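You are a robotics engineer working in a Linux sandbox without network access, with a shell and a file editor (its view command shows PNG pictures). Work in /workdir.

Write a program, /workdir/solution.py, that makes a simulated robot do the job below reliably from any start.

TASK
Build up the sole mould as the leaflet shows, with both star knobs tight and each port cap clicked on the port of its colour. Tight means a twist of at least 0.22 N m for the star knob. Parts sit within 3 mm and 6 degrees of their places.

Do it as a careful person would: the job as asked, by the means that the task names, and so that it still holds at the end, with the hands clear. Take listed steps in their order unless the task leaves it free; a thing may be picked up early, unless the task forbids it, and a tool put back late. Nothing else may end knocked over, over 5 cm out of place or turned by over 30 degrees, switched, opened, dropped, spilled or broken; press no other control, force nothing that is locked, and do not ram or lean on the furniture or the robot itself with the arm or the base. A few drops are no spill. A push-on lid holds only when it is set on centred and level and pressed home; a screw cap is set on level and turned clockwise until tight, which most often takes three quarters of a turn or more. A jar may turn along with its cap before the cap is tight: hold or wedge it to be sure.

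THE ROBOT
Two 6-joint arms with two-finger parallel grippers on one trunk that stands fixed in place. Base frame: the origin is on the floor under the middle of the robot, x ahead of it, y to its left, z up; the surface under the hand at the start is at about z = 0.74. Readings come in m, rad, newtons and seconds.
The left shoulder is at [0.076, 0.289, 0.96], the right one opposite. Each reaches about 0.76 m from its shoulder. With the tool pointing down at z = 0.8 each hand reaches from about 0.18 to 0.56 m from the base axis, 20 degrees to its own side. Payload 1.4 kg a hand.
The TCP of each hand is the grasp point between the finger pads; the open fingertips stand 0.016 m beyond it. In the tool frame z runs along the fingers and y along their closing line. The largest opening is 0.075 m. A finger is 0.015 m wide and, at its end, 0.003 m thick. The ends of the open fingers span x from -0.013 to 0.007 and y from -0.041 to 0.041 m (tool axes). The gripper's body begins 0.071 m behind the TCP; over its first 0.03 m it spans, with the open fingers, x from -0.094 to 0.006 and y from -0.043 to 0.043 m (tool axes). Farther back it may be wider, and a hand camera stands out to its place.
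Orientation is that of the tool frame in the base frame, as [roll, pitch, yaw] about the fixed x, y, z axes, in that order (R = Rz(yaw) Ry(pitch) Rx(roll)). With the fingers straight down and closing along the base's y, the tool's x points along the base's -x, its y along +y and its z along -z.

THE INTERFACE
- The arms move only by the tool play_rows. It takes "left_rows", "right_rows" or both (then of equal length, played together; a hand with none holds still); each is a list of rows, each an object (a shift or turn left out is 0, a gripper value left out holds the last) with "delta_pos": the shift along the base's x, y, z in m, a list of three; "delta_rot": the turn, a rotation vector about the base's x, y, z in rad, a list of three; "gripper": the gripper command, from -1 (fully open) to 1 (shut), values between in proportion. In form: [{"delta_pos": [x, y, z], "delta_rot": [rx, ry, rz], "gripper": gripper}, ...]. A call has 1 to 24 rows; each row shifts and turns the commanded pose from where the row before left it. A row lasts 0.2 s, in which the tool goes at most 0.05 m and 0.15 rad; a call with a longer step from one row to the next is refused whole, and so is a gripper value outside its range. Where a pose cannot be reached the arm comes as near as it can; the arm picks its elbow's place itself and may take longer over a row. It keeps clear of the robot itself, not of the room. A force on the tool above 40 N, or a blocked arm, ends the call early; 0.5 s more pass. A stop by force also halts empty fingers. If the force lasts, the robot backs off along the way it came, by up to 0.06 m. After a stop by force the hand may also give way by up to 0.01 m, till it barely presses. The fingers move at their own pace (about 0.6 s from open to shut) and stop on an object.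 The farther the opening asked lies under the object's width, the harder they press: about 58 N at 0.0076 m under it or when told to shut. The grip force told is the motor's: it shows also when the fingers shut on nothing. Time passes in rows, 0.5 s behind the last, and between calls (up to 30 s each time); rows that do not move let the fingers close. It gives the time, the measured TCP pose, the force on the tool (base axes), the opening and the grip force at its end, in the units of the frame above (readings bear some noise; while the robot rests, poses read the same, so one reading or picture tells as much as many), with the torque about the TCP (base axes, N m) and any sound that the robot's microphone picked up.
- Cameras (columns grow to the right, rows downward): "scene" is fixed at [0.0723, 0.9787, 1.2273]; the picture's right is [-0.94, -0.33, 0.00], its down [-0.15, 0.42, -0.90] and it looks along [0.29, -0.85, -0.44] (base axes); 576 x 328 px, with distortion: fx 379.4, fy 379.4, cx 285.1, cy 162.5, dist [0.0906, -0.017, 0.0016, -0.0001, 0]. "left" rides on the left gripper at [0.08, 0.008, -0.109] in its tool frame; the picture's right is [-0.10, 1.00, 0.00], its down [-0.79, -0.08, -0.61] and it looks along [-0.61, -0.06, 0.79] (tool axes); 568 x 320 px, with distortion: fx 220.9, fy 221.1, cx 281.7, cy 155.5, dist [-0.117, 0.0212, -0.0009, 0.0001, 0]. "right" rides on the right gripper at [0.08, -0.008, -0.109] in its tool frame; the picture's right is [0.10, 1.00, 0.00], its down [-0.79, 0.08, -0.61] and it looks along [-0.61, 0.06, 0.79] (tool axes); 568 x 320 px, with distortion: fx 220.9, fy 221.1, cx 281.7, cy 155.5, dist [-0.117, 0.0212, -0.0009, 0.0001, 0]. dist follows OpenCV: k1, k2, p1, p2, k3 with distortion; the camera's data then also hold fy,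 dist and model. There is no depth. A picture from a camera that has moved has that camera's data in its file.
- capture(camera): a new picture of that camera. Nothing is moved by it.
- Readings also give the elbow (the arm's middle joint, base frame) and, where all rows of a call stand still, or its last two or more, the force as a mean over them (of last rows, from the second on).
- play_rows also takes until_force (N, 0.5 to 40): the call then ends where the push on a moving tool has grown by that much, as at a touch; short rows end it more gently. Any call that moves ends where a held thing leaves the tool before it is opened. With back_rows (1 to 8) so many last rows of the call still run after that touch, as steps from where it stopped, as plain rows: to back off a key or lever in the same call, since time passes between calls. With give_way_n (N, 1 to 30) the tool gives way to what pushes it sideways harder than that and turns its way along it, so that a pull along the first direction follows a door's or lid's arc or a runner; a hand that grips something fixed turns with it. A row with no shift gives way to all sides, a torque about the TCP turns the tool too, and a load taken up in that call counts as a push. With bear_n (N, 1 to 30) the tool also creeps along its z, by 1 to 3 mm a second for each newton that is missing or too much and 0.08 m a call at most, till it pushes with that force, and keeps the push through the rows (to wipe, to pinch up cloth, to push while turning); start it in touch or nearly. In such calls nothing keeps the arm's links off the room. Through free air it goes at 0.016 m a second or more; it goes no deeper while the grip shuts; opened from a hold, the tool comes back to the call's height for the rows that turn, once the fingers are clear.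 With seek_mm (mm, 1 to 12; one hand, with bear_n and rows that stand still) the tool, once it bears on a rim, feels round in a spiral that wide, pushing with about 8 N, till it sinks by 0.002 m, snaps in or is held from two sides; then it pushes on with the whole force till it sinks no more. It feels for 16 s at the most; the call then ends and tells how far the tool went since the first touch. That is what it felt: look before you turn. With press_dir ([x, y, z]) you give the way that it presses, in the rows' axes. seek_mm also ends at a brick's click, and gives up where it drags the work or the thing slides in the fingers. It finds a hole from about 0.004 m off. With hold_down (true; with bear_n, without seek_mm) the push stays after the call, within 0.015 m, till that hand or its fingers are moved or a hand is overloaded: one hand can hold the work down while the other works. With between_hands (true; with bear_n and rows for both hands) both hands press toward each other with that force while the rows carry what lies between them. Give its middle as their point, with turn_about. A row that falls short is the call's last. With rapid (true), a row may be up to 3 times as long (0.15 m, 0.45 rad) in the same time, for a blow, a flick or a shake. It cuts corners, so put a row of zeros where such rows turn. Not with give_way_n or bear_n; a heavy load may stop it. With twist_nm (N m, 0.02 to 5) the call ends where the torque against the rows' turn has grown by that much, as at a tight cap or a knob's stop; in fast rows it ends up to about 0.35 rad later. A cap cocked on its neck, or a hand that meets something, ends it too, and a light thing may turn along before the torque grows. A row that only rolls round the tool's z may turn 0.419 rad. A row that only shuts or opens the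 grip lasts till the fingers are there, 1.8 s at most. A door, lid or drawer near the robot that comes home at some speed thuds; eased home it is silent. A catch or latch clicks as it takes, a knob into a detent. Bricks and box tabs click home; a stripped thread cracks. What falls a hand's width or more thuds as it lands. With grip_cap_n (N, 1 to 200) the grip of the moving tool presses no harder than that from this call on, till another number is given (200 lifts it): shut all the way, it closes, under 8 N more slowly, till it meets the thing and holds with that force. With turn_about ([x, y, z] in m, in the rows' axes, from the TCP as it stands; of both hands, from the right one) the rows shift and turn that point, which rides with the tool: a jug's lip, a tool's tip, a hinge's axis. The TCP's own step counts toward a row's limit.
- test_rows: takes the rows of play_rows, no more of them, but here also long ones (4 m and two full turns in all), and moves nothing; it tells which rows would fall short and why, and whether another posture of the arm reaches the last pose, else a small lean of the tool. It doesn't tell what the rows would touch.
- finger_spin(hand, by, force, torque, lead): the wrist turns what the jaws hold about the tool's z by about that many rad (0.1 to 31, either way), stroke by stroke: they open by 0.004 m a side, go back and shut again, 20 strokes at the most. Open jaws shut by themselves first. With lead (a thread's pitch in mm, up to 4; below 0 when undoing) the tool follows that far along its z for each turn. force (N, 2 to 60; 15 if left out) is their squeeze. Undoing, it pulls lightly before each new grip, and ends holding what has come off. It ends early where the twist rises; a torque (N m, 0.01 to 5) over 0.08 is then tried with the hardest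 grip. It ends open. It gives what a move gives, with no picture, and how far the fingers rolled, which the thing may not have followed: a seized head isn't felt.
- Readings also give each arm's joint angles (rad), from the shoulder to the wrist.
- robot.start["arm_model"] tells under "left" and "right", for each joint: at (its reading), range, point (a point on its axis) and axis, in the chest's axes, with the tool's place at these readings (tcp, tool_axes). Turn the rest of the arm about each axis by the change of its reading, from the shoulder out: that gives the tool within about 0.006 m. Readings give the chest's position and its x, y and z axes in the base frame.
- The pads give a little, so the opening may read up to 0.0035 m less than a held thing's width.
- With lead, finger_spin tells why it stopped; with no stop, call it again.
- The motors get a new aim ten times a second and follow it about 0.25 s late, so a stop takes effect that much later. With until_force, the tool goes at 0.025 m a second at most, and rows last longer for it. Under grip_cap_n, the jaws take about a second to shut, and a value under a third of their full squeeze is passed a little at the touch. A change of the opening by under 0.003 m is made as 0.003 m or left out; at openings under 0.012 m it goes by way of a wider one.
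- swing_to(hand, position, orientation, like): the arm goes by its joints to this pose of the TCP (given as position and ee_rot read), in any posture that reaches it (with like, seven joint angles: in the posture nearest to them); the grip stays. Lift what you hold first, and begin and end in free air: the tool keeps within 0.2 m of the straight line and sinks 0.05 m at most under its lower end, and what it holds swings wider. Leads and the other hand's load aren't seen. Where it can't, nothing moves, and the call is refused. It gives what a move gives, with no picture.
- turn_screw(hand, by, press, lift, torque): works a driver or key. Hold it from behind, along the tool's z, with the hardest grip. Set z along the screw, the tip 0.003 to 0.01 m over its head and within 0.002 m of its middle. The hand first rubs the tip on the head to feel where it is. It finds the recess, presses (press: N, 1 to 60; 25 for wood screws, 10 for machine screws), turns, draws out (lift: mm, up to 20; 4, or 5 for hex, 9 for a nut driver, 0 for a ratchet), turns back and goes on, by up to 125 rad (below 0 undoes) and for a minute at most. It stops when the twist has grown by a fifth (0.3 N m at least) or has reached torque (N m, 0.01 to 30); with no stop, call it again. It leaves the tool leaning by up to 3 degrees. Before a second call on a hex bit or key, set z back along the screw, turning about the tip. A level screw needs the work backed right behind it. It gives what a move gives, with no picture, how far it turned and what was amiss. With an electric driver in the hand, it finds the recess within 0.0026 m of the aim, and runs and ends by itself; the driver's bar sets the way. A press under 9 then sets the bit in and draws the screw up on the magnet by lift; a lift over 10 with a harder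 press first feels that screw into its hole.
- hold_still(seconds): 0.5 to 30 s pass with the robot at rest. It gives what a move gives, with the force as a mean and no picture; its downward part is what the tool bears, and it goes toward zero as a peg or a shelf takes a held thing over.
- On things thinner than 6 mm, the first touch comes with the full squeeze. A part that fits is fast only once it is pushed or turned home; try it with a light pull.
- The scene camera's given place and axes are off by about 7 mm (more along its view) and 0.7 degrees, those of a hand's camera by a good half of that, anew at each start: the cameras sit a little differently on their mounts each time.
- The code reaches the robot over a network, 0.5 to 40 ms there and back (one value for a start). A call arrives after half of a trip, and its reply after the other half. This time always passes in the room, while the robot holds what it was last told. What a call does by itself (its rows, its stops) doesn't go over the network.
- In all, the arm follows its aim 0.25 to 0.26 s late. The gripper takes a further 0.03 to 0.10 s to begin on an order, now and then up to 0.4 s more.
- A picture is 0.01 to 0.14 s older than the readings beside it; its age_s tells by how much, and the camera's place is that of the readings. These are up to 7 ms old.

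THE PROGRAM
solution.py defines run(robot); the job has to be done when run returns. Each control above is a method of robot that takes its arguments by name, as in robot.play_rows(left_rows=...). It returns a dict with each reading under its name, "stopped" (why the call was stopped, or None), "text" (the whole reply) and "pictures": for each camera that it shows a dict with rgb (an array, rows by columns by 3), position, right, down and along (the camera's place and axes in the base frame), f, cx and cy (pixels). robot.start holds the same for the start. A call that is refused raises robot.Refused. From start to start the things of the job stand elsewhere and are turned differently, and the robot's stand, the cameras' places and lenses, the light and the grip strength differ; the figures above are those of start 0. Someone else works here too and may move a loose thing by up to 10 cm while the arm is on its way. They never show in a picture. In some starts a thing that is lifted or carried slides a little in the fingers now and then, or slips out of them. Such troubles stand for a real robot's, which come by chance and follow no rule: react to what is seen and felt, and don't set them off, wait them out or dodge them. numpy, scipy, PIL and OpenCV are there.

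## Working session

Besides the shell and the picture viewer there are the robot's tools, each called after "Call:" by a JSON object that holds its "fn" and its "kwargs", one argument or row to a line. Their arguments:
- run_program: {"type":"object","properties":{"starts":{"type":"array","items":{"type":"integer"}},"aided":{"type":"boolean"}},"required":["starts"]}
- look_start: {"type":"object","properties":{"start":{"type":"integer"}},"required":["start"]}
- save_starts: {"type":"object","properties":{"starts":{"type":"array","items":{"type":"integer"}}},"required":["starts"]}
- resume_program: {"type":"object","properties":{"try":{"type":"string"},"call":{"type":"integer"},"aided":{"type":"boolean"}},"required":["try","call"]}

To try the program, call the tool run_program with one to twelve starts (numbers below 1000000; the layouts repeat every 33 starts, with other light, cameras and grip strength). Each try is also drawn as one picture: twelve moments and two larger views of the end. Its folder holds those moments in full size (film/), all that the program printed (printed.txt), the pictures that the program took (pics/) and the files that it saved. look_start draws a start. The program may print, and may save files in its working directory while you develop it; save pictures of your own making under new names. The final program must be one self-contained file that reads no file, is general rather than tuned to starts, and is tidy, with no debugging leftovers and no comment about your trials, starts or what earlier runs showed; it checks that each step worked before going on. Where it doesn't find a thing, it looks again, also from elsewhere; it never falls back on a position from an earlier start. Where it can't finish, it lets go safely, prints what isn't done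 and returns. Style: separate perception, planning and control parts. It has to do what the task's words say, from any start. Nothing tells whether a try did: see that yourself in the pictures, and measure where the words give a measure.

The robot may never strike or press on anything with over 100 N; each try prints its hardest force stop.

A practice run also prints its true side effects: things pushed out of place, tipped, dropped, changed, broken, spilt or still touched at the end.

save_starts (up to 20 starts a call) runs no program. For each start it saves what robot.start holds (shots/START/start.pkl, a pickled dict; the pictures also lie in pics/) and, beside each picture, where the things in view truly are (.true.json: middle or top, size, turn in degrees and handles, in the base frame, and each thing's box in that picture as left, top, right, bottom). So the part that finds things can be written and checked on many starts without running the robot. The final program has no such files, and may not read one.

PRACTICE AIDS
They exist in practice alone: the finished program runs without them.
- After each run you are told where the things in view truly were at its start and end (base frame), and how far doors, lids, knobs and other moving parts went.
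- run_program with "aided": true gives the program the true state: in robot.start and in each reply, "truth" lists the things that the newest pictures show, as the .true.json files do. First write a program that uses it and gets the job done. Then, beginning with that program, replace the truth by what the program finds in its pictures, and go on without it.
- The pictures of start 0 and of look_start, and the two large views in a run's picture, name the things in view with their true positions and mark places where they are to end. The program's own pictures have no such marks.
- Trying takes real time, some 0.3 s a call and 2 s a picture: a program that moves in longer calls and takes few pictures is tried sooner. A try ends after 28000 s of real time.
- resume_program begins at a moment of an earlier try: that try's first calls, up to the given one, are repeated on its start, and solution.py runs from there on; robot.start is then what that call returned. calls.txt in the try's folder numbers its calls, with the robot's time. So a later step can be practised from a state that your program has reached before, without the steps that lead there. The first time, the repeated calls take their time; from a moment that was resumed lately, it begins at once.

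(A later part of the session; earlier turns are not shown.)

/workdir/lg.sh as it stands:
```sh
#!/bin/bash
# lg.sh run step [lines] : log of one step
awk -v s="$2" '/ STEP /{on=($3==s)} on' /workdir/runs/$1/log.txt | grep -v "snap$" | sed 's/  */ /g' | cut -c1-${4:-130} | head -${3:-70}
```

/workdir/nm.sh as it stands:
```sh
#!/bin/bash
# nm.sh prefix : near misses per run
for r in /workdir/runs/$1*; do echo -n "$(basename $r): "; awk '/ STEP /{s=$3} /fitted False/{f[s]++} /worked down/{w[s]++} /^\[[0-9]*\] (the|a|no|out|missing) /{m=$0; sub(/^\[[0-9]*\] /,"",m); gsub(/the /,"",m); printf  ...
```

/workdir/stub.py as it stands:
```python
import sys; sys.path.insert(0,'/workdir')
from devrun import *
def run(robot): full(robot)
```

View /workdir/runs/043_start70/film.png

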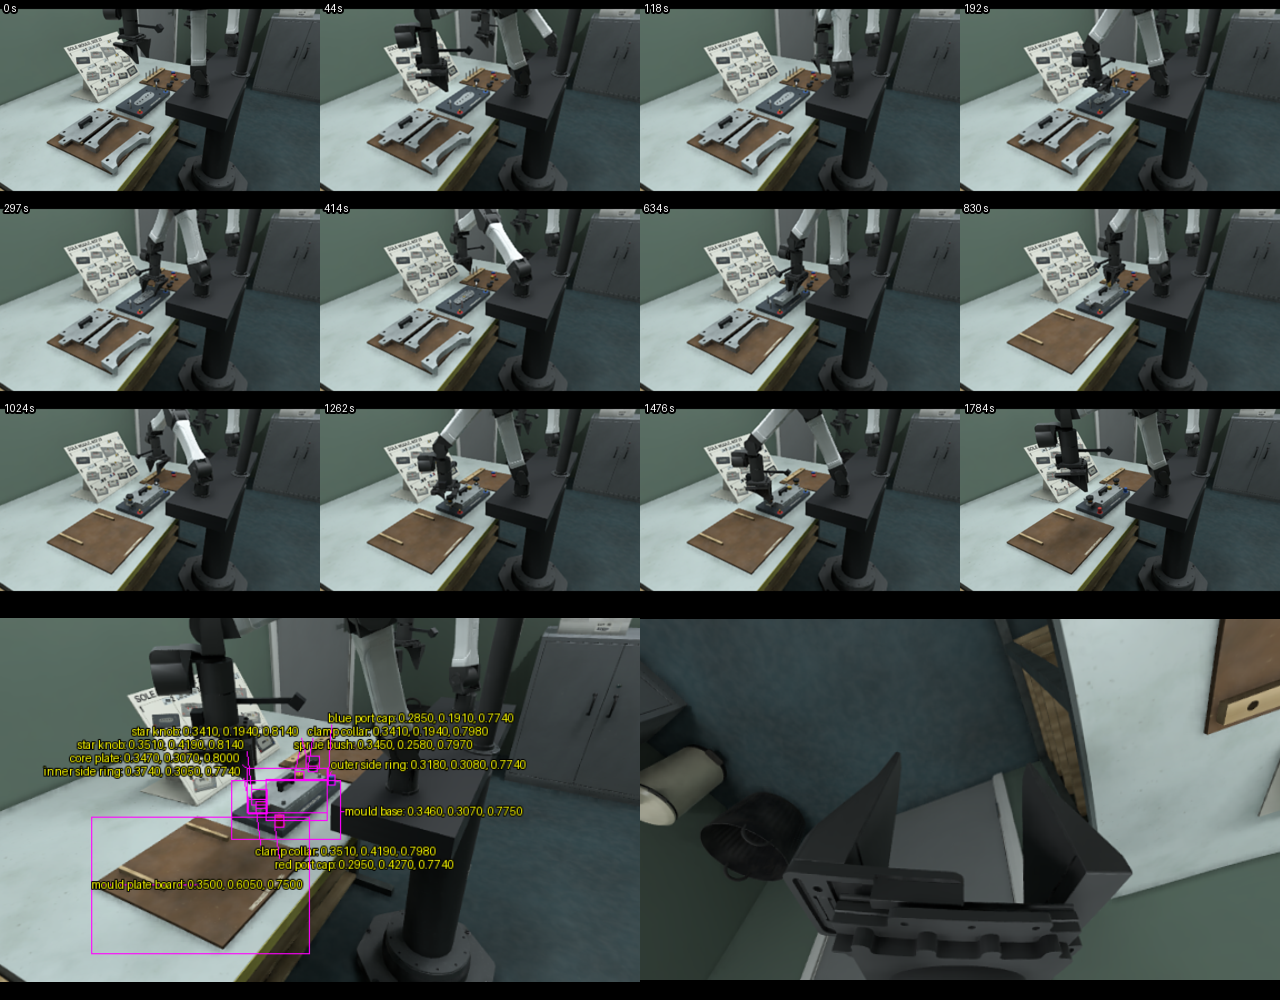

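```bash
cd /workdir && cp stub.py solution.py
```

```text
(no output)
```

Call:
{"fn": "run_program", "kwargs": {
  "starts": [81,82,83,84,85,86,87,88,89,90,91,92],
  "aided": true
}}

```text
start 81: the program ran to its end; ended at 2098 s after 1602 calls; force stops 0; side effects: none; picture: runs/044_start81/film.png
truly, at the start (base frame, m): mould base middle [0.421, 0.07, 0.775], turned -164.0 degrees; outer side ring middle [0.344, 0.416, 0.76], turned -103.0 degrees; inner side ring middle [0.43, 0.428, 0.76], turned -104.0 degrees; core plate middle [0.528, 0.372, 0.774], turned -103.0 degrees; heel insert middle [0.337, -0.124, 0.754], turned 108.0 degrees; waist insert middle [0.362, -0.2, 0.754], turned -90.0 degrees; toe insert middle [0.361, -0.294, 0.754], turned -28.0 degrees; vent plug middle [0.408, -0.083, 0.755], turned 163.0 degrees; guide pin middle [0.565, -0.1, 0.777], turned -90.0 degrees; guide pin middle [0.565, -0.142, 0.777], turned -90.0 degrees; guide pin middle [0.565, -0.184, 0.777], turned -90.0 degrees; guide pin middle [0.565, -0.226, 0.777], turned -90.0 degrees; sprue bush middle [0.622, -0.251, 0.752], turned 89.0 degrees; clamp collar middle [0.434, -0.131, 0.752], turned 127.0 degrees; clamp collar middle [0.435, -0.204, 0.752], turned -90.0 degrees; star knob middle [0.498, -0.11, 0.76], turned -90.0 degrees
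truly, at the end (base frame, m): mould base middle [0.421, 0.07, 0.775], turned -164.0 degrees; outer side ring middle [0.413, 0.097, 0.774], turned -164.0 degrees; inner side ring middle [0.428, 0.044, 0.774], turned -164.0 degrees; core plate middle [0.42, 0.071, 0.8], turned -164.0 degrees; guide pin middle [0.486, 0.133, 0.775], turned -63.0 degrees; guide pin middle [0.332, 0.089, 0.775], turned 69.0 degrees; guide pin middle [0.509, 0.052, 0.775], turned -108.0 degrees; guide pin middle [0.355, 0.008, 0.775], turned -41.0 degrees; sprue bush middle [0.372, 0.058, 0.797], turned -175.0 degrees; clamp collar middle [0.53, 0.101, 0.798], turned 142.0 degrees; clamp collar middle [0.313, 0.039, 0.798], turned 161.0 degrees; star knob middle [0.529, 0.101, 0.814], turned -117.0 degrees; star knob middle [0.312, 0.039, 0.814], turned 162.0 degrees; red port cap middle [0.519, 0.157, 0.774], turned 171.0 degrees; blue port cap middle [0.292, 0.092, 0.774], turned 132.0 degrees; mould plate board middle [0.451, 0.39, 0.75], turned -103.0 degrees
left 0

start 82: the program ran to its end; ended at 1791 s after 1398 calls; force stops 0; side effects: none; picture: runs/044_start82/film.png
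truly, at the start (base frame, m): mould base middle [0.35, 0.12, 0.775], turned -10.0 degrees; outer side ring middle [0.228, 0.431, 0.76], turned 106.0 degrees; inner side ring middle [0.322, 0.398, 0.76], turned -89.0 degrees; core plate middle [0.429, 0.399, 0.774], turned -89.0 degrees; heel insert middle [0.193, -0.129, 0.754], turned 142.0 degrees; waist insert middle [0.25, -0.205, 0.754], turned -89.0 degrees; toe insert middle [0.251, -0.287, 0.754], turned -89.0 degrees; vent plug middle [0.322, -0.099, 0.755], turned -89.0 degrees; guide pin middle [0.452, -0.102, 0.777], turned -89.0 degrees; guide pin middle [0.452, -0.144, 0.777], turned -89.0 degrees; guide pin middle [0.453, -0.186, 0.777], turned -89.0 degrees; guide pin middle [0.453, -0.228, 0.777], turned -89.0 degrees; sprue bush middle [0.526, -0.24, 0.751], turned -128.0 degrees; clamp collar middle [0.298, -0.14, 0.752], turned 11.0 degrees; clamp collar middle [0.332, -0.215, 0.752], turned -53.0 degrees; star knob middle [0.385, -0.113, 0.76], turned -89.0 degrees
truly, at the end (base frame, m): mould base middle [0.35, 0.12, 0.775], turned -10.0 degrees; inner side ring middle [0.355, 0.147, 0.774], turned -10.0 degrees; core plate middle [0.349, 0.121, 0.8], turned -9.0 degrees; guide pin middle [0.436, 0.148, 0.775], turned -66.0 degrees; guide pin middle [0.264, 0.092, 0.775], turned -133.0 degrees; guide pin middle [0.422, 0.065, 0.775], turned -88.0 degrees; sprue bush middle [0.399, 0.112, 0.797], turned -76.0 degrees; clamp collar middle [0.238, 0.139, 0.798], turned -41.0 degrees; clamp collar middle [0.461, 0.102, 0.798], turned 104.0 degrees; star knob middle [0.238, 0.139, 0.814], turned 43.0 degrees; star knob middle [0.461, 0.101, 0.814], turned -117.0 degrees; red port cap middle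 [0.224, 0.084, 0.774], turned -14.0 degrees; blue port cap middle [0.457, 0.045, 0.774], turned 18.0 degrees; mould plate board middle [0.349, 0.398, 0.75], turned -89.0 degrees; mould parts board middle [0.337, -0.204, 0.751], turned -89.0 degrees; folded blue t-shirt middle [0.505, 0.888, 0.777], turned -89.0 degrees
left 0

start 83: the program ran to its end; ended at 4042 s after 2622 calls; force stops 0; side effects: none; picture: runs/044_start83/film.png
truly, at the start (base frame, m): mould base middle [0.535, 0.15, 0.775], turned -90.0 degrees; outer side ring middle [0.4, 0.474, 0.76], turned -92.0 degrees; inner side ring middle [0.479, 0.425, 0.76], turned 83.0 degrees; core plate middle [0.589, 0.467, 0.774], turned -92.0 degrees; heel insert middle [0.412, -0.067, 0.754], turned -90.0 degrees; waist insert middle [0.412, -0.15, 0.754], turned -90.0 degrees; toe insert middle [0.39, -0.221, 0.754], turned 1.0 degrees; vent plug middle [0.435, 0.0, 0.747], turned -159.0 degrees; guide pin middle [0.615, -0.05, 0.777], turned -90.0 degrees; guide pin middle [0.615, -0.092, 0.777], turned -90.0 degrees; guide pin middle [0.615, -0.134, 0.777], turned -90.0 degrees; guide pin middle [0.615, -0.176, 0.777], turned -90.0 degrees; sprue bush middle [0.673, -0.241, 0.752], turned 89.0 degrees; clamp collar middle [0.496, -0.079, 0.752], turned 166.0 degrees; clamp collar middle [0.522, -0.254, 0.752], turned -114.0 degrees; star knob middle [0.553, 0.001, 0.756], turned 180.0 degrees
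truly, at the end (base frame, m): mould base middle [0.535, 0.15, 0.775], turned -90.0 degrees; outer side ring middle [0.507, 0.15, 0.774], turned -90.0 degrees; core plate middle [0.535, 0.15, 0.801], turned -90.0 degrees; guide pin middle [0.493, 0.07, 0.775], turned -79.0 degrees; guide pin middle [0.577, 0.07, 0.775], turned -101.0 degrees; sprue bush middle [0.534, 0.099, 0.797], turned 142.0 degrees; clamp collar middle [0.535, 0.037, 0.798], turned 8.0 degrees; star knob middle [0.535, 0.037, 0.814], turned 10.0 degrees; blue port cap middle [0.479, 0.032, 0.774], turned 19.0 degrees; mould parts board middle [0.499, -0.15, 0.751], turned -90.0 degrees
left 0

start 84: the program ran to its end; ended at 1915 s after 1513 calls; force stops 0; side effects: md sprue on the floor; picture: runs/044_start84/film.png
truly, at the start (base frame, m): mould base middle [0.373, 0.103, 0.775], turned 86.0 degrees; outer side ring middle [0.292, 0.448, 0.76], turned -99.0 degrees; inner side ring middle [0.373, 0.46, 0.76], turned -101.0 degrees; core plate middle [0.479, 0.417, 0.774], turned -99.0 degrees; heel insert middle [0.293, -0.079, 0.754], turned -175.0 degrees; waist insert middle [0.362, -0.208, 0.754], turned 161.0 degrees; toe insert middle [0.443, -0.305, 0.754], turned -19.0 degrees; vent plug middle [0.349, -0.132, 0.755], turned 61.0 degrees; guide pin middle [0.515, -0.1, 0.777], turned -90.0 degrees; guide pin middle [0.515, -0.142, 0.777], turned -90.0 degrees; guide pin middle [0.515, -0.184, 0.777], turned -90.0 degrees; guide pin middle [0.515, -0.226, 0.777], turned -90.0 degrees; sprue bush middle [0.272, -0.221, 0.759], turned -114.0 degrees; clamp collar middle [0.385, -0.148, 0.752], turned -90.0 degrees; clamp collar middle [0.432, -0.231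, 0.752], turned -161.0 degrees; star knob middle [0.444, -0.091, 0.76], turned 11.0 degrees
truly, at the end (base frame, m): mould base middle [0.373, 0.103, 0.775], turned 86.0 degrees; outer side ring middle [0.401, 0.101, 0.774], turned 85.0 degrees; inner side ring middle [0.346, 0.106, 0.774], turned 86.0 degrees; core plate middle [0.373, 0.103, 0.8], turned 85.0 degrees; guide pin middle [0.325, 0.026, 0.775], turned 74.0 degrees; guide pin middle [0.409, 0.02, 0.775], turned 141.0 degrees; clamp collar middle [0.382, 0.216, 0.798], turned -28.0 degrees; clamp collar middle [0.364, -0.01, 0.798], turned -136.0 degrees; star knob middle [0.382, 0.216, 0.814], turned 120.0 degrees; star knob middle [0.364, -0.009, 0.814], turned -7.0 degrees; red port cap middle [0.385, -0.275, 0.76], turned -90.0 degrees; blue port cap middle [0.483, -0.24, 0.757], turned -22.0 degrees; mould plate board middle [0.4, 0.43, 0.75], turned -99.0 degrees; mould parts board middle [0.4, -0.2, 0.751], turned -90.0 degrees
STOP Lost('the sprue is not to be seen')
left 4

start 85: the program ran to its end; ended at 2200 s after 1700 calls; force stops 0; side effects: none; picture: runs/044_start85/film.png
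truly, at the start (base frame, m): mould base middle [0.493, 0.103, 0.775], turned -81.0 degrees; outer side ring middle [0.351, 0.437, 0.76], turned -99.0 degrees; inner side ring middle [0.433, 0.424, 0.76], turned -99.0 degrees; core plate middle [0.538, 0.408, 0.774], turned -99.0 degrees; heel insert middle [0.319, -0.12, 0.754], turned 133.0 degrees; waist insert middle [0.382, -0.205, 0.754], turned 78.0 degrees; toe insert middle [0.362, -0.283, 0.754], turned -90.0 degrees; vent plug middle [0.496, -0.147, 0.755], turned -66.0 degrees; guide pin middle [0.565, -0.1, 0.777], turned -90.0 degrees; guide pin middle [0.565, -0.142, 0.777], turned -90.0 degrees; guide pin middle [0.565, -0.184, 0.777], turned -90.0 degrees; guide pin middle [0.565, -0.226, 0.777], turned -90.0 degrees; sprue bush middle [0.599, -0.29, 0.759], turned 128.0 degrees; clamp collar middle [0.41, -0.145, 0.752], turned 20.0 degrees; clamp collar middle [0.306, -0.29, 0.752], turned -12.0 degrees; star knob middle [0.484, -0.097, 0.76], turned 46.0 degrees
truly, at the end (base frame, m): mould base middle [0.493, 0.103, 0.775], turned -81.0 degrees; outer side ring middle [0.465, 0.098, 0.774], turned -81.0 degrees; inner side ring middle [0.52, 0.107, 0.774], turned -81.0 degrees; core plate middle [0.492, 0.103, 0.801], turned -81.0 degrees; guide pin middle [0.439, 0.175, 0.775], turned -25.0 degrees; guide pin middle [0.546, 0.031, 0.775], turned -138.0 degrees; guide pin middle [0.463, 0.017, 0.775], turned -70.0 degrees; sprue bush middle [0.5, 0.054, 0.797], turned -142.0 degrees; clamp collar middle [0.476, 0.215, 0.798], turned -13.0 degrees; clamp collar middle [0.51, -0.008, 0.798], turned -16.0 degrees; star knob middle [0.51, -0.009, 0.814], turned 96.0 degrees; star knob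 middle [0.475, 0.215, 0.815], turned 81.0 degrees; red port cap middle [0.419, 0.211, 0.774], turned 49.0 degrees; blue port cap middle [0.455, -0.022, 0.774], turned 97.0 degrees; mould plate board middle [0.459, 0.42, 0.75], turned -99.0 degrees; mould parts board middle [0.449, -0.2, 0.751], turned -90.0 degrees
left 0

start 86: the program ran to its end; ended at 1288 s after 1027 calls; force stops 0; side effects: none; picture: runs/044_start86/film.png
truly, at the start (base frame, m): mould base middle [0.5, 0.147, 0.775], turned -165.0 degrees; outer side ring middle [0.362, 0.509, 0.76], turned -73.0 degrees; inner side ring middle [0.473, 0.457, 0.76], turned -93.0 degrees; core plate middle [0.58, 0.452, 0.774], turned -93.0 degrees; heel insert middle [0.367, -0.016, 0.753], turned 137.0 degrees; waist insert middle [0.412, -0.15, 0.754], turned -90.0 degrees; toe insert middle [0.431, -0.246, 0.754], turned 152.0 degrees; vent plug middle [0.431, -0.051, 0.755], turned 29.0 degrees; guide pin middle [0.615, -0.05, 0.777], turned -90.0 degrees; guide pin middle [0.615, -0.092, 0.777], turned -90.0 degrees; guide pin middle [0.615, -0.134, 0.777], turned -90.0 degrees; guide pin middle [0.615, -0.176, 0.777], turned -90.0 degrees; sprue bush middle [0.55, -0.25, 0.759], turned 20.0 degrees; clamp collar middle [0.501, -0.11, 0.752], turned 74.0 degrees; clamp collar middle [0.353, -0.163, 0.752], turned 53.0 degrees; star knob middle [0.532, -0.029, 0.76], turned -60.0 degrees
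truly, at the end (base frame, m): mould base middle [0.5, 0.147, 0.775], turned -165.0 degrees; outer side ring middle [0.493, 0.174, 0.774], turned -165.0 degrees; core plate middle [0.5, 0.147, 0.8], turned -165.0 degrees; guide pin middle [0.567, 0.209, 0.775], turned -131.0 degrees; guide pin middle [0.589, 0.127, 0.775], turned -64.0 degrees; clamp collar middle [0.61, 0.176, 0.798], turned 115.0 degrees; clamp collar middle [0.392, 0.118, 0.798], turned -145.0 degrees; star knob middle [0.609, 0.176, 0.822], turned -91.0 degrees; star knob middle [0.391, 0.118, 0.822], turned -92.0 degrees; red port cap middle [0.497, -0.229, 0.757], turned 123.0 degrees; blue port cap middle [0.57, -0.199, 0.757], turned 74.0 degrees; mould plate board middle [0.5, 0.456, 0.75], turned -93.0 degrees; mould parts board middle [0.5, -0.15, 0.751], turned -90.0 degrees
/workdir/sol.py:1037: RuntimeWarning: invalid value encountered in cast
  x, y = (np.clip((points[..., k] - self.CORNER[k]) / self.STEP + .5, 0, self.CELLS[1 - k] - 1).astype(np.int32)
STOP Trouble('the knob does not go onto its seat')
left 4

start 87: the program ran to its end; ended at 1904 s after 1450 calls; force stops 0; side effects: none; picture: runs/044_start87/film.png
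truly, at the start (base frame, m): mould base middle [0.486, 0.244, 0.775], turned -92.0 degrees; outer side ring middle [0.334, 0.577, 0.76], turned -96.0 degrees; inner side ring middle [0.417, 0.568, 0.76], turned -96.0 degrees; core plate middle [0.523, 0.556, 0.774], turned -96.0 degrees; heel insert middle [0.313, 0.038, 0.754], turned -106.0 degrees; waist insert middle [0.362, -0.05, 0.754], turned -90.0 degrees; toe insert middle [0.349, -0.131, 0.754], turned -159.0 degrees; vent plug middle [0.422, -0.003, 0.755], turned 120.0 degrees; guide pin middle [0.565, 0.05, 0.777], turned -90.0 degrees; guide pin middle [0.565, 0.008, 0.777], turned -90.0 degrees; guide pin middle [0.565, -0.034, 0.777], turned -90.0 degrees; guide pin middle [0.565, -0.076, 0.777], turned -90.0 degrees; sprue bush middle [0.528, -0.125, 0.759], turned -136.0 degrees; clamp collar middle [0.371, 0.096, 0.744], turned -105.0 degrees; clamp collar middle [0.518, -0.021, 0.752], turned -137.0 degrees; star knob middle [0.498, 0.04, 0.76], turned -90.0 degrees
truly, at the end (base frame, m): mould base middle [0.486, 0.244, 0.775], turned -92.0 degrees; outer side ring middle [0.458, 0.245, 0.774], turned -92.0 degrees; inner side ring middle [0.513, 0.243, 0.774], turned -92.0 degrees; core plate middle [0.485, 0.243, 0.801], turned -92.0 degrees; guide pin middle [0.447, 0.326, 0.775], turned -36.0 degrees; guide pin middle [0.531, 0.322, 0.775], turned -126.0 degrees; guide pin middle [0.44, 0.166, 0.775], turned -59.0 degrees; guide pin middle [0.524, 0.162, 0.775], turned -126.0 degrees; sprue bush middle [0.483, 0.194, 0.797], turned 167.0 degrees; clamp collar middle [0.491, 0.357, 0.798], turned -101.0 degrees; clamp collar middle [0.481, 0.131, 0.798], turned 110.0 degrees;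 star knob middle [0.481, 0.131, 0.814], turned -132.0 degrees; star knob middle [0.49, 0.357, 0.815], turned 139.0 degrees; red port cap middle [0.434, 0.364, 0.774], turned -120.0 degrees; blue port cap middle [0.425, 0.129, 0.774], turned -22.0 degrees; mould plate board middle [0.443, 0.565, 0.75], turned -96.0 degrees
left 0

start 88: the program ran to its end; ended at 2044 s after 1583 calls; force stops 0; side effects: none; picture: runs/044_start88/film.png
truly, at the start (base frame, m): mould base middle [0.43, 0.14, 0.775], turned 17.0 degrees; outer side ring middle [0.318, 0.483, 0.76], turned -107.0 degrees; inner side ring middle [0.432, 0.469, 0.76], turned -90.0 degrees; core plate middle [0.539, 0.469, 0.774], turned -90.0 degrees; heel insert middle [0.324, -0.059, 0.754], turned 80.0 degrees; waist insert middle [0.362, -0.15, 0.754], turned -90.0 degrees; toe insert middle [0.313, -0.221, 0.754], turned 9.0 degrees; vent plug middle [0.383, -0.043, 0.755], turned 19.0 degrees; guide pin middle [0.565, -0.05, 0.777], turned -90.0 degrees; guide pin middle [0.565, -0.092, 0.777], turned -90.0 degrees; guide pin middle [0.565, -0.134, 0.777], turned -90.0 degrees; guide pin middle [0.565, -0.176, 0.777], turned -90.0 degrees; sprue bush middle [0.486, -0.178, 0.759], turned -91.0 degrees; clamp collar middle [0.435, -0.098, 0.752], turned -90.0 degrees; clamp collar middle [0.535, -0.214, 0.752], turned 106.0 degrees; star knob middle [0.498, -0.06, 0.76], turned -90.0 degrees
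truly, at the end (base frame, m): mould base middle [0.43, 0.14, 0.775], turned 17.0 degrees; inner side ring middle [0.422, 0.167, 0.774], turned 17.0 degrees; core plate middle [0.43, 0.14, 0.8], turned 17.0 degrees; guide pin middle [0.494, 0.204, 0.775], turned -39.0 degrees; guide pin middle [0.519, 0.123, 0.775], turned -62.0 degrees; guide pin middle [0.366, 0.076, 0.775], turned -40.0 degrees; sprue bush middle [0.478, 0.155, 0.797], turned 7.0 degrees; clamp collar middle [0.539, 0.173, 0.798], turned -35.0 degrees; clamp collar middle [0.323, 0.107, 0.798], turned 60.0 degrees; star knob middle [0.539, 0.173, 0.814], turned -86.0 degrees; star knob middle [0.322, 0.107, 0.814], turned -7.0 degrees; blue port cap middle [0.56, 0.121, 0.774], turned -77.0 degrees; mould plate board middle [0.459, 0.469, 0.75], turned -90.0 degrees; mould parts board middle [0.45, -0.15, 0.751], turned -90.0 degrees
left 0

start 89: the program ran to its end; ended at 2403 s after 1928 calls; force stops 0; side effects: none; picture: runs/044_start89/film.png
truly, at the start (base frame, m): mould base middle [0.427, 0.12, 0.775], turned 2.0 degrees; outer side ring middle [0.284, 0.453, 0.76], turned -96.0 degrees; inner side ring middle [0.367, 0.445, 0.76], turned -96.0 degrees; core plate middle [0.473, 0.435, 0.774], turned -96.0 degrees; heel insert middle [0.24, -0.097, 0.752], turned -12.0 degrees; waist insert middle [0.272, -0.237, 0.754], turned 73.0 degrees; toe insert middle [0.361, -0.278, 0.754], turned -16.0 degrees; vent plug middle [0.371, -0.04, 0.747], turned 12.0 degrees; guide pin middle [0.515, -0.1, 0.777], turned -90.0 degrees; guide pin middle [0.515, -0.142, 0.777], turned -90.0 degrees; guide pin middle [0.515, -0.184, 0.777], turned -90.0 degrees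; guide pin middle [0.515, -0.226, 0.777], turned -90.0 degrees; sprue bush middle [0.515, -0.285, 0.765], turned -90.0 degrees; clamp collar middle [0.426, -0.047, 0.744], turned -85.0 degrees; clamp collar middle [0.385, -0.204, 0.752], turned -90.0 degrees; star knob middle [0.386, -0.141, 0.76], turned 120.0 degrees
truly, at the end (base frame, m): mould base middle [0.427, 0.12, 0.775], turned 2.0 degrees; inner side ring middle [0.426, 0.147, 0.774], turned 1.0 degrees; core plate middle [0.427, 0.12, 0.8], turned 2.0 degrees; guide pin middle [0.506, 0.164, 0.775], turned -55.0 degrees; guide pin middle [0.346, 0.159, 0.775], turned 11.0 degrees; guide pin middle [0.508, 0.08, 0.775], turned -122.0 degrees; guide pin middle [0.348, 0.075, 0.775], turned -55.0 degrees; sprue bush middle [0.477, 0.122, 0.797], turned 3.0 degrees; clamp collar middle [0.54, 0.122, 0.798], turned 68.0 degrees; clamp collar middle [0.315, 0.116, 0.798], turned 80.0 degrees; star knob middle [0.54, 0.123, 0.814], turned 116.0 degrees; star knob middle [0.314, 0.116, 0.814], turned 52.0 degrees; red port cap middle [0.311, 0.06, 0.774], turned -177.0 degrees; blue port cap middle [0.547, 0.067, 0.774], turned 114.0 degrees; mould plate board middle [0.393, 0.443, 0.75], turned -96.0 degrees; mould parts board middle [0.4, -0.2, 0.751], turned -90.0 degrees
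left 0

start 90: the program ran to its end; ended at 2076 s after 1671 calls; force stops 0; side effects: md cap red on the floor; picture: runs/044_start90/film.png
truly, at the start (base frame, m): mould base middle [0.431, 0.313, 0.775], turned 172.0 degrees; outer side ring middle [0.331, 0.634, 0.76], turned -87.0 degrees; inner side ring middle [0.426, 0.598, 0.76], turned -93.0 degrees; core plate middle [0.533, 0.592, 0.774], turned -93.0 degrees; heel insert middle [0.295, 0.061, 0.753], turned 89.0 degrees; waist insert middle [0.362, 0.0, 0.754], turned -90.0 degrees; toe insert middle [0.368, -0.099, 0.754], turned -17.0 degrees; vent plug middle [0.435, 0.105, 0.755], turned -90.0 degrees; guide pin middle [0.565, 0.1, 0.777], turned -90.0 degrees; guide pin middle [0.565, 0.058, 0.777], turned -90.0 degrees; guide pin middle [0.565, 0.016, 0.777], turned -90.0 degrees; guide pin middle [0.565, -0.026, 0.777], turned -90.0 degrees; clamp collar middle [0.407, 0.153, 0.744], turned -40.0 degrees; clamp collar middle [0.484, -0.082, 0.752], turned 38.0 degrees; star knob middle [0.384, 0.074, 0.76], turned 156.0 degrees; star knob middle [0.498, 0.015, 0.76], turned -90.0 degrees
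truly, at the end (base frame, m): mould base middle [0.431, 0.313, 0.775], turned 172.0 degrees; outer side ring middle [0.435, 0.341, 0.774], turned 172.0 degrees; inner side ring middle [0.427, 0.286, 0.774], turned 172.0 degrees; core plate middle [0.43, 0.314, 0.8], turned 173.0 degrees; guide pin middle [0.357, 0.366, 0.775], turned -154.0 degrees; guide pin middle [0.516, 0.345, 0.775], turned -64.0 degrees; guide pin middle [0.504, 0.261, 0.775], turned -154.0 degrees; sprue bush middle [0.381, 0.32, 0.797], turned 116.0 degrees; clamp collar middle [0.319, 0.328, 0.798], turned 163.0 degrees; clamp collar middle [0.542, 0.298, 0.798], turned 88.0 degrees; star knob middle [0.319, 0.328, 0.814], turned -72.0 degrees; star knob middle [0.543, 0.298, 0.814], turned 8.0 degrees; blue port cap middle [0.483, -0.041, 0.757], turned -121.0 degrees; mould plate board middle [0.453, 0.596, 0.75], turned -93.0 degrees
STOP Lost('the red cap is not to be seen')
left 2

start 91: the program ran to its end; ended at 2046 s after 1571 calls; force stops 0; side effects: none; picture: runs/044_start91/film.png
truly, at the start (base frame, m): mould base middle [0.535, 0.1, 0.775], turned -90.0 degrees; outer side ring middle [0.388, 0.35, 0.76], turned -88.0 degrees; inner side ring middle [0.47, 0.429, 0.76], turned -93.0 degrees; core plate middle [0.58, 0.433, 0.774], turned 87.0 degrees; heel insert middle [0.417, -0.066, 0.753], turned -174.0 degrees; waist insert middle [0.393, -0.18, 0.754], turned -96.0 degrees; toe insert middle [0.415, -0.302, 0.754], turned 125.0 degrees; vent plug middle [0.485, -0.095, 0.755], turned -90.0 degrees; guide pin middle [0.615, -0.1, 0.777], turned -90.0 degrees; guide pin middle [0.615, -0.142, 0.777], turned -90.0 degrees; guide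 pin middle [0.615, -0.184, 0.777], turned -90.0 degrees; guide pin middle [0.615, -0.226, 0.777], turned -90.0 degrees; sprue bush middle [0.615, -0.285, 0.765], turned -90.0 degrees; clamp collar middle [0.485, -0.148, 0.752], turned -90.0 degrees; clamp collar middle [0.558, -0.278, 0.752], turned 39.0 degrees; star knob middle [0.539, -0.081, 0.76], turned 151.0 degrees
truly, at the end (base frame, m): mould base middle [0.535, 0.1, 0.775], turned -90.0 degrees; outer side ring middle [0.507, 0.1, 0.774], turned -90.0 degrees; inner side ring middle [0.562, 0.1, 0.774], turned -90.0 degrees; core plate middle [0.534, 0.1, 0.8], turned -90.0 degrees; guide pin middle [0.493, 0.18, 0.775], turned -33.0 degrees; guide pin middle [0.577, 0.18, 0.775], turned -123.0 degrees; guide pin middle [0.577, 0.02, 0.775], turned -123.0 degrees; sprue bush middle [0.534, 0.05, 0.797], turned -77.0 degrees; clamp collar middle [0.535, 0.213, 0.798], turned -143.0 degrees; clamp collar middle [0.535, -0.013, 0.798], turned -157.0 degrees; star knob middle [0.538, -0.194, 0.76], turned 177.0 degrees; red port cap middle [0.361, -0.233, 0.757], turned 84.0 degrees; blue port cap middle [0.476, -0.287, 0.757], turned 148.0 degrees; mould plate board middle [0.497, 0.428, 0.75], turned -93.0 degrees; mould parts board middle [0.5, -0.2, 0.751], turned -90.0 degrees
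STOP Lost('the knob is not to be seen')
left 4

start 92: the program ran to its end; ended at 895 s after 784 calls; force stops 0; side effects: none; picture: runs/044_start92/film.png
truly, at the start (base frame, m): mould base middle [0.437, 0.218, 0.775], turned -165.0 degrees; outer side ring middle [0.305, 0.534, 0.76], turned 86.0 degrees; inner side ring middle [0.432, 0.521, 0.76], turned -91.0 degrees; core plate middle [0.539, 0.518, 0.774], turned -91.0 degrees; heel insert middle [0.358, -0.029, 0.754], turned -28.0 degrees; waist insert middle [0.362, -0.1, 0.754], turned -90.0 degrees; toe insert middle [0.362, -0.183, 0.754], turned -90.0 degrees; vent plug middle [0.415, 0.01, 0.755], turned -158.0 degrees; guide pin middle [0.565, 0.0, 0.777], turned -90.0 degrees; guide pin middle [0.565, -0.042, 0.777], turned -90.0 degrees; guide pin middle [0.565, -0.084, 0.777], turned -90.0 degrees; guide pin middle [0.565, -0.126, 0.777], turned -90.0 degrees; sprue bush middle [0.649, -0.135, 0.751], turned 16.0 degrees; clamp collar middle [0.447, -0.082, 0.752], turned 124.0 degrees; clamp collar middle [0.43, -0.183, 0.752], turned 94.0 degrees; star knob middle [0.486, 0.053, 0.757], turned -3.0 degrees
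truly, at the end (base frame, m): mould base middle [0.437, 0.218, 0.775], turned -165.0 degrees; outer side ring middle [0.305, 0.534, 0.76], turned 86.0 degrees; inner side ring middle [0.432, 0.521, 0.76], turned -91.0 degrees; core plate middle [0.539, 0.518, 0.774], turned -91.0 degrees; heel insert middle [0.486, 0.232, 0.768], turned -165.0 degrees; waist insert middle [0.439, 0.219, 0.768], turned -165.0 degrees; toe insert middle [0.389, 0.205, 0.768], turned -165.0 degrees; vent plug middle [0.438, 0.218, 0.777], turned 48.0 degrees; guide pin middle [0.565, 0.0, 0.777], turned -90.0 degrees; guide pin middle [0.565, -0.042, 0.777], turned -90.0 degrees; guide pin middle [0.565, -0.084, 0.777], turned -90.0 degrees; guide pin middle [0.565, -0.126, 0.777], turned -90.0 degrees; sprue bush middle [0.649, -0.135, 0.751], turned 16.0 degrees; clamp collar middle [0.447, -0.082, 0.752], turned 124.0 degrees; clamp collar middle [0.43, -0.183, 0.752], turned 94.0 degrees; star knob middle [0.486, 0.053, 0.757], turned -3.0 degrees
STOP Lost('the vent is not to be seen')
left 15
```

```bash
cd /workdir && cp final.py solution.py; ./nm.sh 044
```

```text
044_start81: f1=4 f2=2 f6=2 f8=2 | [] real 3224 cpu 118 MB 210
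044_start82: 0:tight; | [] real 2753 cpu 129 MB 211
044_start83: 9:inner ring does not go in.; 9:inner ring does not go in.; 14:knob is no longer there.; 14:knob is no longer there.; f9=12 w9=25 | [] real 7143 cpu 302 MB 215
044_start84: f11=3 | ['knob', 'knob', 'red cap', 'blue cap'] real 2715 cpu 119 MB 226
044_start85: 11:part has slipped out.; | [] real 3277 cpu 144 MB 200
044_start86: 15:out of reach for right arm.; f15=2 | ['knob', 'knob', 'red cap', 'blue cap'] real 1698 cpu 102 MB 207
044_start87: f5=3 | [] real 2787 cpu 113 MB 204
044_start88: 5:fingers missed pin.; f1=2 f2=3 | [] real 3022 cpu 129 MB 214
044_start89: 3:vent does not go in.; f3=10 f11=7 | [] real 3499 cpu 166 MB 209
044_start90: 1:gone red; 9:part has slipped out.; 11:part has slipped out.; f2=2 f5=6 | ['red cap', 'blue cap'] real 2995 cpu 134 MB 214
044_start91: 14:part has slipped out.; f11=7 | ['knob', 'knob', 'red cap', 'blue cap'] real 2510 cpu 241 MB 215
044_start92: :missing knob; f2=2 | ['vent', 'pin', 'pin', 'pin', 'pin', 'outer ring', 'inner ring', 'plate', 'sprue', 'collar', 'collar', 'knob', 'knob', 'red cap', 'blue cap'] real 898 cpu 119 MB 216
```

```bash
cd /workdir; ./lg.sh 044_start92 3 70 150
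```

```text
[412] STEP 3 vent t 488.0
[419] inspect vent ['0.81', '0.81'] paint 0.99 ends 2.0 lean 0 [0.5 0.2 0. ]
[419] vent left tight False cost 1.0 tilt 0 touch [ 0. 0. 13.]
[423] before 0.75 paint 0.92 [ 0.2 0.2 -0. -0. 0. 0. ]
[427] at grasp [ 0.1 -0. 0.2 -0. -0. -0.1]
[428] width 0.0125 0.013800000000000002
[431] in hand 1 0.60 p0.83 e0.0 [-1.2 -0. -0.3 -0.2 0.1 0. ] base [-0. 0.1 0.1]
[431] true-est (tool axes) [ 1.4 0.5 -2.2] tilt 1 est 0.8
[435] in hand 1 0.80 p0.95 e0.0 [-0.1 -0. -0.2 0. -0. 0. ] base [0.4 0.8 0.1]
[435] true-est (tool axes) [ 0.5 -0.6 -2.2] tilt 1 est 0.9
[438] in hand 1 0.85 p0.94 e0.0 [ 0. 0. -0.1 0. 0.1 -0. ] base [ 0.2 0.5 -0.1]
[438] true-est (tool axes) [ 1.2 -0.6 -2.1] tilt 0 est 0.6
[442] over seat [ 0.6 -0.4 2.3 0. 0.1 -0. ]
[443] lower 0 N [ 0.3 0.9 9.7 -0.1 -0.2 -0. ] -1.3
[444] lower 0 N [ 0.4 1.1 9.7 -0.1 -0.2 -0. ] -2.3
[445] lower 2 N [ 0.1 0.9 9.3 -0.2 -0.3 -0. ] -4.0
[446] lower 4 N [-0.5 0.4 8.9 -0.3 -0.2 -0.1] -6.4
[446] fitted True 8.9
[454] on seat 2 0.50 paint 0.77 ends -0.2 height 12.8
[460] on seat 4 0.35 paint 0.92 ends 0.6 height 0.5
[465] on seat 2 0.47 paint 0.96 ends 0.3 height 2.4
[473] on seat 4 0.30 paint 0.98 ends 0.4 height 0.5
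[480] inspect vent ['0.53', '0.47'] paint 0.78 ends 0.6 lean 90 [-4.7 -0.2 0.6]
[484] inspect vent ['0.51', '0.45'] paint 0.82 ends -0.6 lean 90 [-1.6 1.5 0.2]
[488] inspect vent ['0.46', '0.47'] paint 0.78 ends -0.6 lean 0 [ 0.1 -0.2 -0.5]
[507] inspect vent ['0.44'] paint 0.81 ends 0.2 lean 90 [-2.9 -2.5 0.7]
[511] inspect vent ['0.47'] paint 0.83 ends 0.9 lean 90 [-1.3 0.8 0.2]
[515] inspect vent ['0.43'] paint 0.80 ends 0.4 lean 180 [-0.1 1. 0.1]
[523] inspect vent [] None
[544] inspect vent ['0.44', '0.20'] paint 0.13 ends 0.0 lean 90 [ 1.4 4.2 -0.1]
[551] inspect vent ['0.43'] paint 0.49 ends 1.1 lean 0 [-3. -8.5 0.3]
[555] inspect vent ['0.52'] paint 0.80 ends 0.8 lean 90 [-2. 0.1 0.6]
[559] inspect vent ['0.45'] paint 0.82 ends 0.5 lean 90 [-1.7 -1.4 0.6]
[664] inspect vent ['0.53', '0.44'] paint 0.81 ends 0.0 lean 90 [-1. 0.1 0.4]
[668] inspect vent ['0.47', '0.41'] paint 0.77 ends 0.6 lean 90 [-1. 0.6 0.3]
[671] inspect vent ['0.44', '0.45'] paint 0.76 ends 1.1 lean 0 [ 1.9 -0.5 -0.6]
[776] inspect vent ['0.53', '0.42'] paint 0.81 ends 0.0 lean 90 [ 0.6 -4.7 -0.1]
[779] inspect vent ['0.41', '0.38'] paint 0.79 ends 0.9 lean 90 [ 0.1 1.2 -0.1]
[782] inspect vent ['0.43', '0.39'] paint 0.78 ends -0.1 lean 0 [ 1.3 1. -1.4]
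[782] Traceback (most recent call last):
 File "/workdir/devrun.py", line 69, in full
 try: stage()
 ~~~~~^^
 File "/workdir/sol.py", line 2604, in build
 self.install(*done[name][-1])
 ~~~~~~~~~~~~^^^^^^^^^^^^^^^^^
 File "/workdir/devrun.py", line 50, in install
 Job.install(s,part,step); s.truly(step.kind)
 ~~~~~~~~~~~^^^^^^^^^^^^^
 File "/workdir/sol.py", line 2530, in install
 self.locate(part, step)
 ~~~~~~~~~~~^^^^^^^^^^^^
 File "/workdir/sol.py", line 2264, in locate
 raise Lost(f'the {part.name} is not to be seen')
sol.Lost: the vent is not to be seen

[784] END ['vent', 'pin', 'pin', 'pin', 'pin', 'outer ring', 'inner ring', 'plate', 'sprue', 'collar', 'collar', 'knob', 'knob', 'red cap', 'blue cap'
```

```bash
cd /workdir && grep -v "lower\|true-est" runs/044_start84/log.txt | awk '/STEP 11/{on=1} on' | sed 's/  */ /g' | cut -c1-130 | awk '/stroke/{printf "%s%s/%s ",$1,$3,$6; next}{print}' | grep -v "snap$\|before\|at grasp\|width" | head -75
```

```text
[678] STEP 11 sprue t 854.6
[686] inspect sprue ['0.84', '0.57'] paint 0.99 ends 0.0 lean 0 [0.4 0.2 0.2]
[686] sprue left tight False cost 3.6 tilt 30 touch [ 3. 0. 13.]
[697] in hand 1 0.60 p0.98 e0.0 [-1.2 -0.1 -0.2 -0.1 0.1 0.3] base None
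[701] in hand 1 0.84 p0.98 e0.0 [ 0.1 0. -0.1 -0. 0.1 -0. ] base [ 0.5 0.1 -0.2]
[705] in hand 1 0.93 p0.98 e0.0 [ 0. 0. -0. 0. 0.1 -0. ] base [ 0.1 0. -0.1]
[709] over seat [ 1.1 0.3 2. -0.1 -0.2 0.1]
[713] fitted False 6.0
[717] in hand 1 0.93 p0.98 e0.0 [ 0. 0.1 -0.1 0. 0.1 -0.1] base [-0.2 0.1 0.1]
[721] over seat [-0.2 -0.2 3.5 -0. -0.1 0. ]
[725] fitted False 5.9
[729] in hand 1 0.91 p0.98 e0.0 [-0. 0. -0.1 0. 0.1 -0. ] base [-0.1 -0. 0.1]
[732] over seat [ 0.1 -0.1 2.7 0.1 -0.1 0.1]
[736] fitted False 6.0
[740] in hand 1 0.91 p0.98 e0.0 [-0. 0. -0. 0. 0.2 -0.1] base [-0.3 -0.1 0.2]
[744] over seat [-0.8 -0.1 1.7 -0. 0.1 0.1]
[748] fitted True -1.2
[758] on seat 2 0.87 paint 0.98 ends 0.0 height -0.2
[759] TRUE sprue [49.1 0.4 35. ] z [24. 46.] tilt 0 yaw -222.0
[759] STEP 12 collar t 936.8
[767] inspect collar ['0.80', '0.72'] paint 0.76 ends 0.0 lean 0 [0.2 0.4 0.3]
[767] collar right tight False cost 0.7 tilt 0 touch [ 0. 0. 13.]
[779] in hand 1 0.67 p0.38 e0.0 [ 0.4 -0. 0.1 0.2 0.5 -0. ] base None
[782] in hand 1 0.57 p0.00 e0.0 [-0. 0.1 -0. 0. 0.2 0. ] base [-0.3 -0. 0.2]
[786] in hand 1 0.63 p0.05 e0.0 [-0. -0. -0. 0. -0.1 -0. ] base [-0.3 0.3 0.2]
[790] over seat [-0.6 0.1 1.4 -0.4 -0.3 0.3]
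[797] fitted True -0.5
[805] on seat 2 0.74 paint 0.35 ends 0.0 height 0.4
[806] TRUE collar [-113.4 1.1 36. ] z [32. 40.] tilt 0 yaw -221.0
[806] STEP 13 collar t 990.0
[812] inspect collar ['0.82', '0.75'] paint 0.66 ends 0.0 lean 0 [0.1 0.6 0.4]
[812] collar left tight False cost 3.5 tilt 23 touch [ 3. 0. 13.]
[825] in hand 1 0.67 p0.00 e0.0 [ 0.5 0.1 0.1 -0.2 -0.9 0.4] base None
[828] in hand 1 0.70 p0.07 e0.0 [-0.1 0. -0. 0. 0.2 -0.1] base [ 0.1 0.5 -0.1]
[831] in hand 1 0.58 p0.07 e0.0 [ 0.1 -0. -0. 0.1 -0.2 -0.1] base [-0.1 0.5 -0.1]
[835] over seat [-0.6 0.2 1.1 -0.1 -0.1 0. ]
[843] fitted True -0.2
[853] on seat 2 0.76 paint 0.62 ends 0.0 height -0.1
[854] TRUE collar [113.3 -0.1 36. ] z [32. 40.] tilt 0 yaw -115.0
[854] TRUE collar [-113.4 1.1 36. ] z [32. 40.] tilt 0 yaw -221.0
[854] STEP 14 knob t 1043.6
[863] inspect knob ['0.69', '0.70'] paint 0.86 ends 0.0 lean 0 [-0.1 0.5 0.2]
[863] knob right tight False cost 0.0 tilt 0 touch [0. 0. 3.]
[875] in hand 1 0.85 p0.85 e0.0 [-0.6 0.1 0.1 0.7 0.1 -0.1] base [-0.1 0.6 0.2]
[879] in hand 1 0.68 p0.89 e0.0 [ 0. 0. 0. 0. 0.1 -0.4] base [-0.2 -0. 0.1]
[882] in hand 1 0.74 p0.89 e0.0 [-0. 0. 0. 0. -0.1 -0.1] base [ 0. -0.1 -0.1]
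[884] over seat [ 0. 0.2 3.2 0.1 -0. -0. ]
[891] pull 0.4940565145081788 3.804730459362262 [-5.6, -5.6, -5.6]
[892] fitted True 6.1
[896] TRUE knob [-112.4 1.2 60. ] z [47. 72.] tilt 0 yaw -142.0
[896] STEP 15 knob t 1095.9
[902] inspect knob ['0.77', '0.77'] paint 0.93 ends 0.0 lean 0 [-0.5 0.3 0.1]
[902] knob left tight False cost 1.9 tilt 15 touch [0. 0. 3.]
[916] in hand 1 0.58 p0.99 e0.0 [ 0.3 0.2 0.2 -0.2 0. -1.1] base [ 0.2 0.2 -0.1]
[920] in hand 1 0.72 p0.99 e0.0 [-0.2 -0. 0.2 0. -0.1 -0.3] base [-0.4 0.2 0.1]
[923] in hand 1 0.69 p0.99 e0.0 [ 0. -0. -0. -0. -0.1 -0.1] base [-0. 0.6 0. ]
[927] over seat [ 0.6 -0.2 2.6 -0.1 -0.1 0. ]
[934] pull 0.5060440289036405 5.375377643636679 [0.5, 0.4, -5.2]
[935] fitted True 5.6
[939] TRUE knob [113.4 -1.1 60. ] z [47. 72.] tilt 0 yaw 1.0
[939] TRUE knob [-112.4 1.2 60. ] z [47. 72.] tilt 0 yaw -142.0
[947]185/0.06 [955]186/0.07 [964]185/0.02 [973]185/0.06 [982]185/0.08 [991]185/0.11 [1000]185/0.1 [1009]185/0.07 [1018]185/0.07 [1027]186/0.06 [1036]169/0.08 [1039] knob False 1.0
[1048]186/0.03 [1056]186/0.1 [1065]186/0.08 [1073]184/0.12 [1082]186/0.03 [1090]186/0.05 [1099]185/0.06 [1106]185/0.04 [1115]185/0.08 [1124]185/0.1 [1132]186/-0.04 [1140]83/-0.07 [1143] knob True 0.6
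[1151]91/-0.09 [1154] knob True 0.7
[1161]1/-0.16 [1164] knob True 0.6
[1175]3/-0.22 [1178] knob True 0.7
[1178] STEP 11 sprue t 1573.0
[1183] on seat 2 0.00 paint 0.00 ends 0.0 height 0.0
[1191] on seat 4 0.02 paint 0.00 ends 0.0 height 0.3
[1197] inspect sprue ['0.07'] paint 0.00 ends 0.0 lean 0 [ 0.2 -1.3 0.2]
[1232] inspect sprue ['0.11'] paint 0.03 ends 0.0 lean 90 [-7.9 2.1 -5. ]
[1238] inspect sprue ['0.33'] paint 0.02 ends 0.0 lean 90 [-7. 4.2 -5.1]
[1244] inspect sprue ['0.32'] paint 0.04 ends 0.0 lean 90 [ -7.3 -12.5 -5.1]
[1251] inspect sprue ['0.29'] paint 0.03 ends 0.0 lean 90 [ -7.3 -13. -5.1]
[1348] inspect sprue [] None
```

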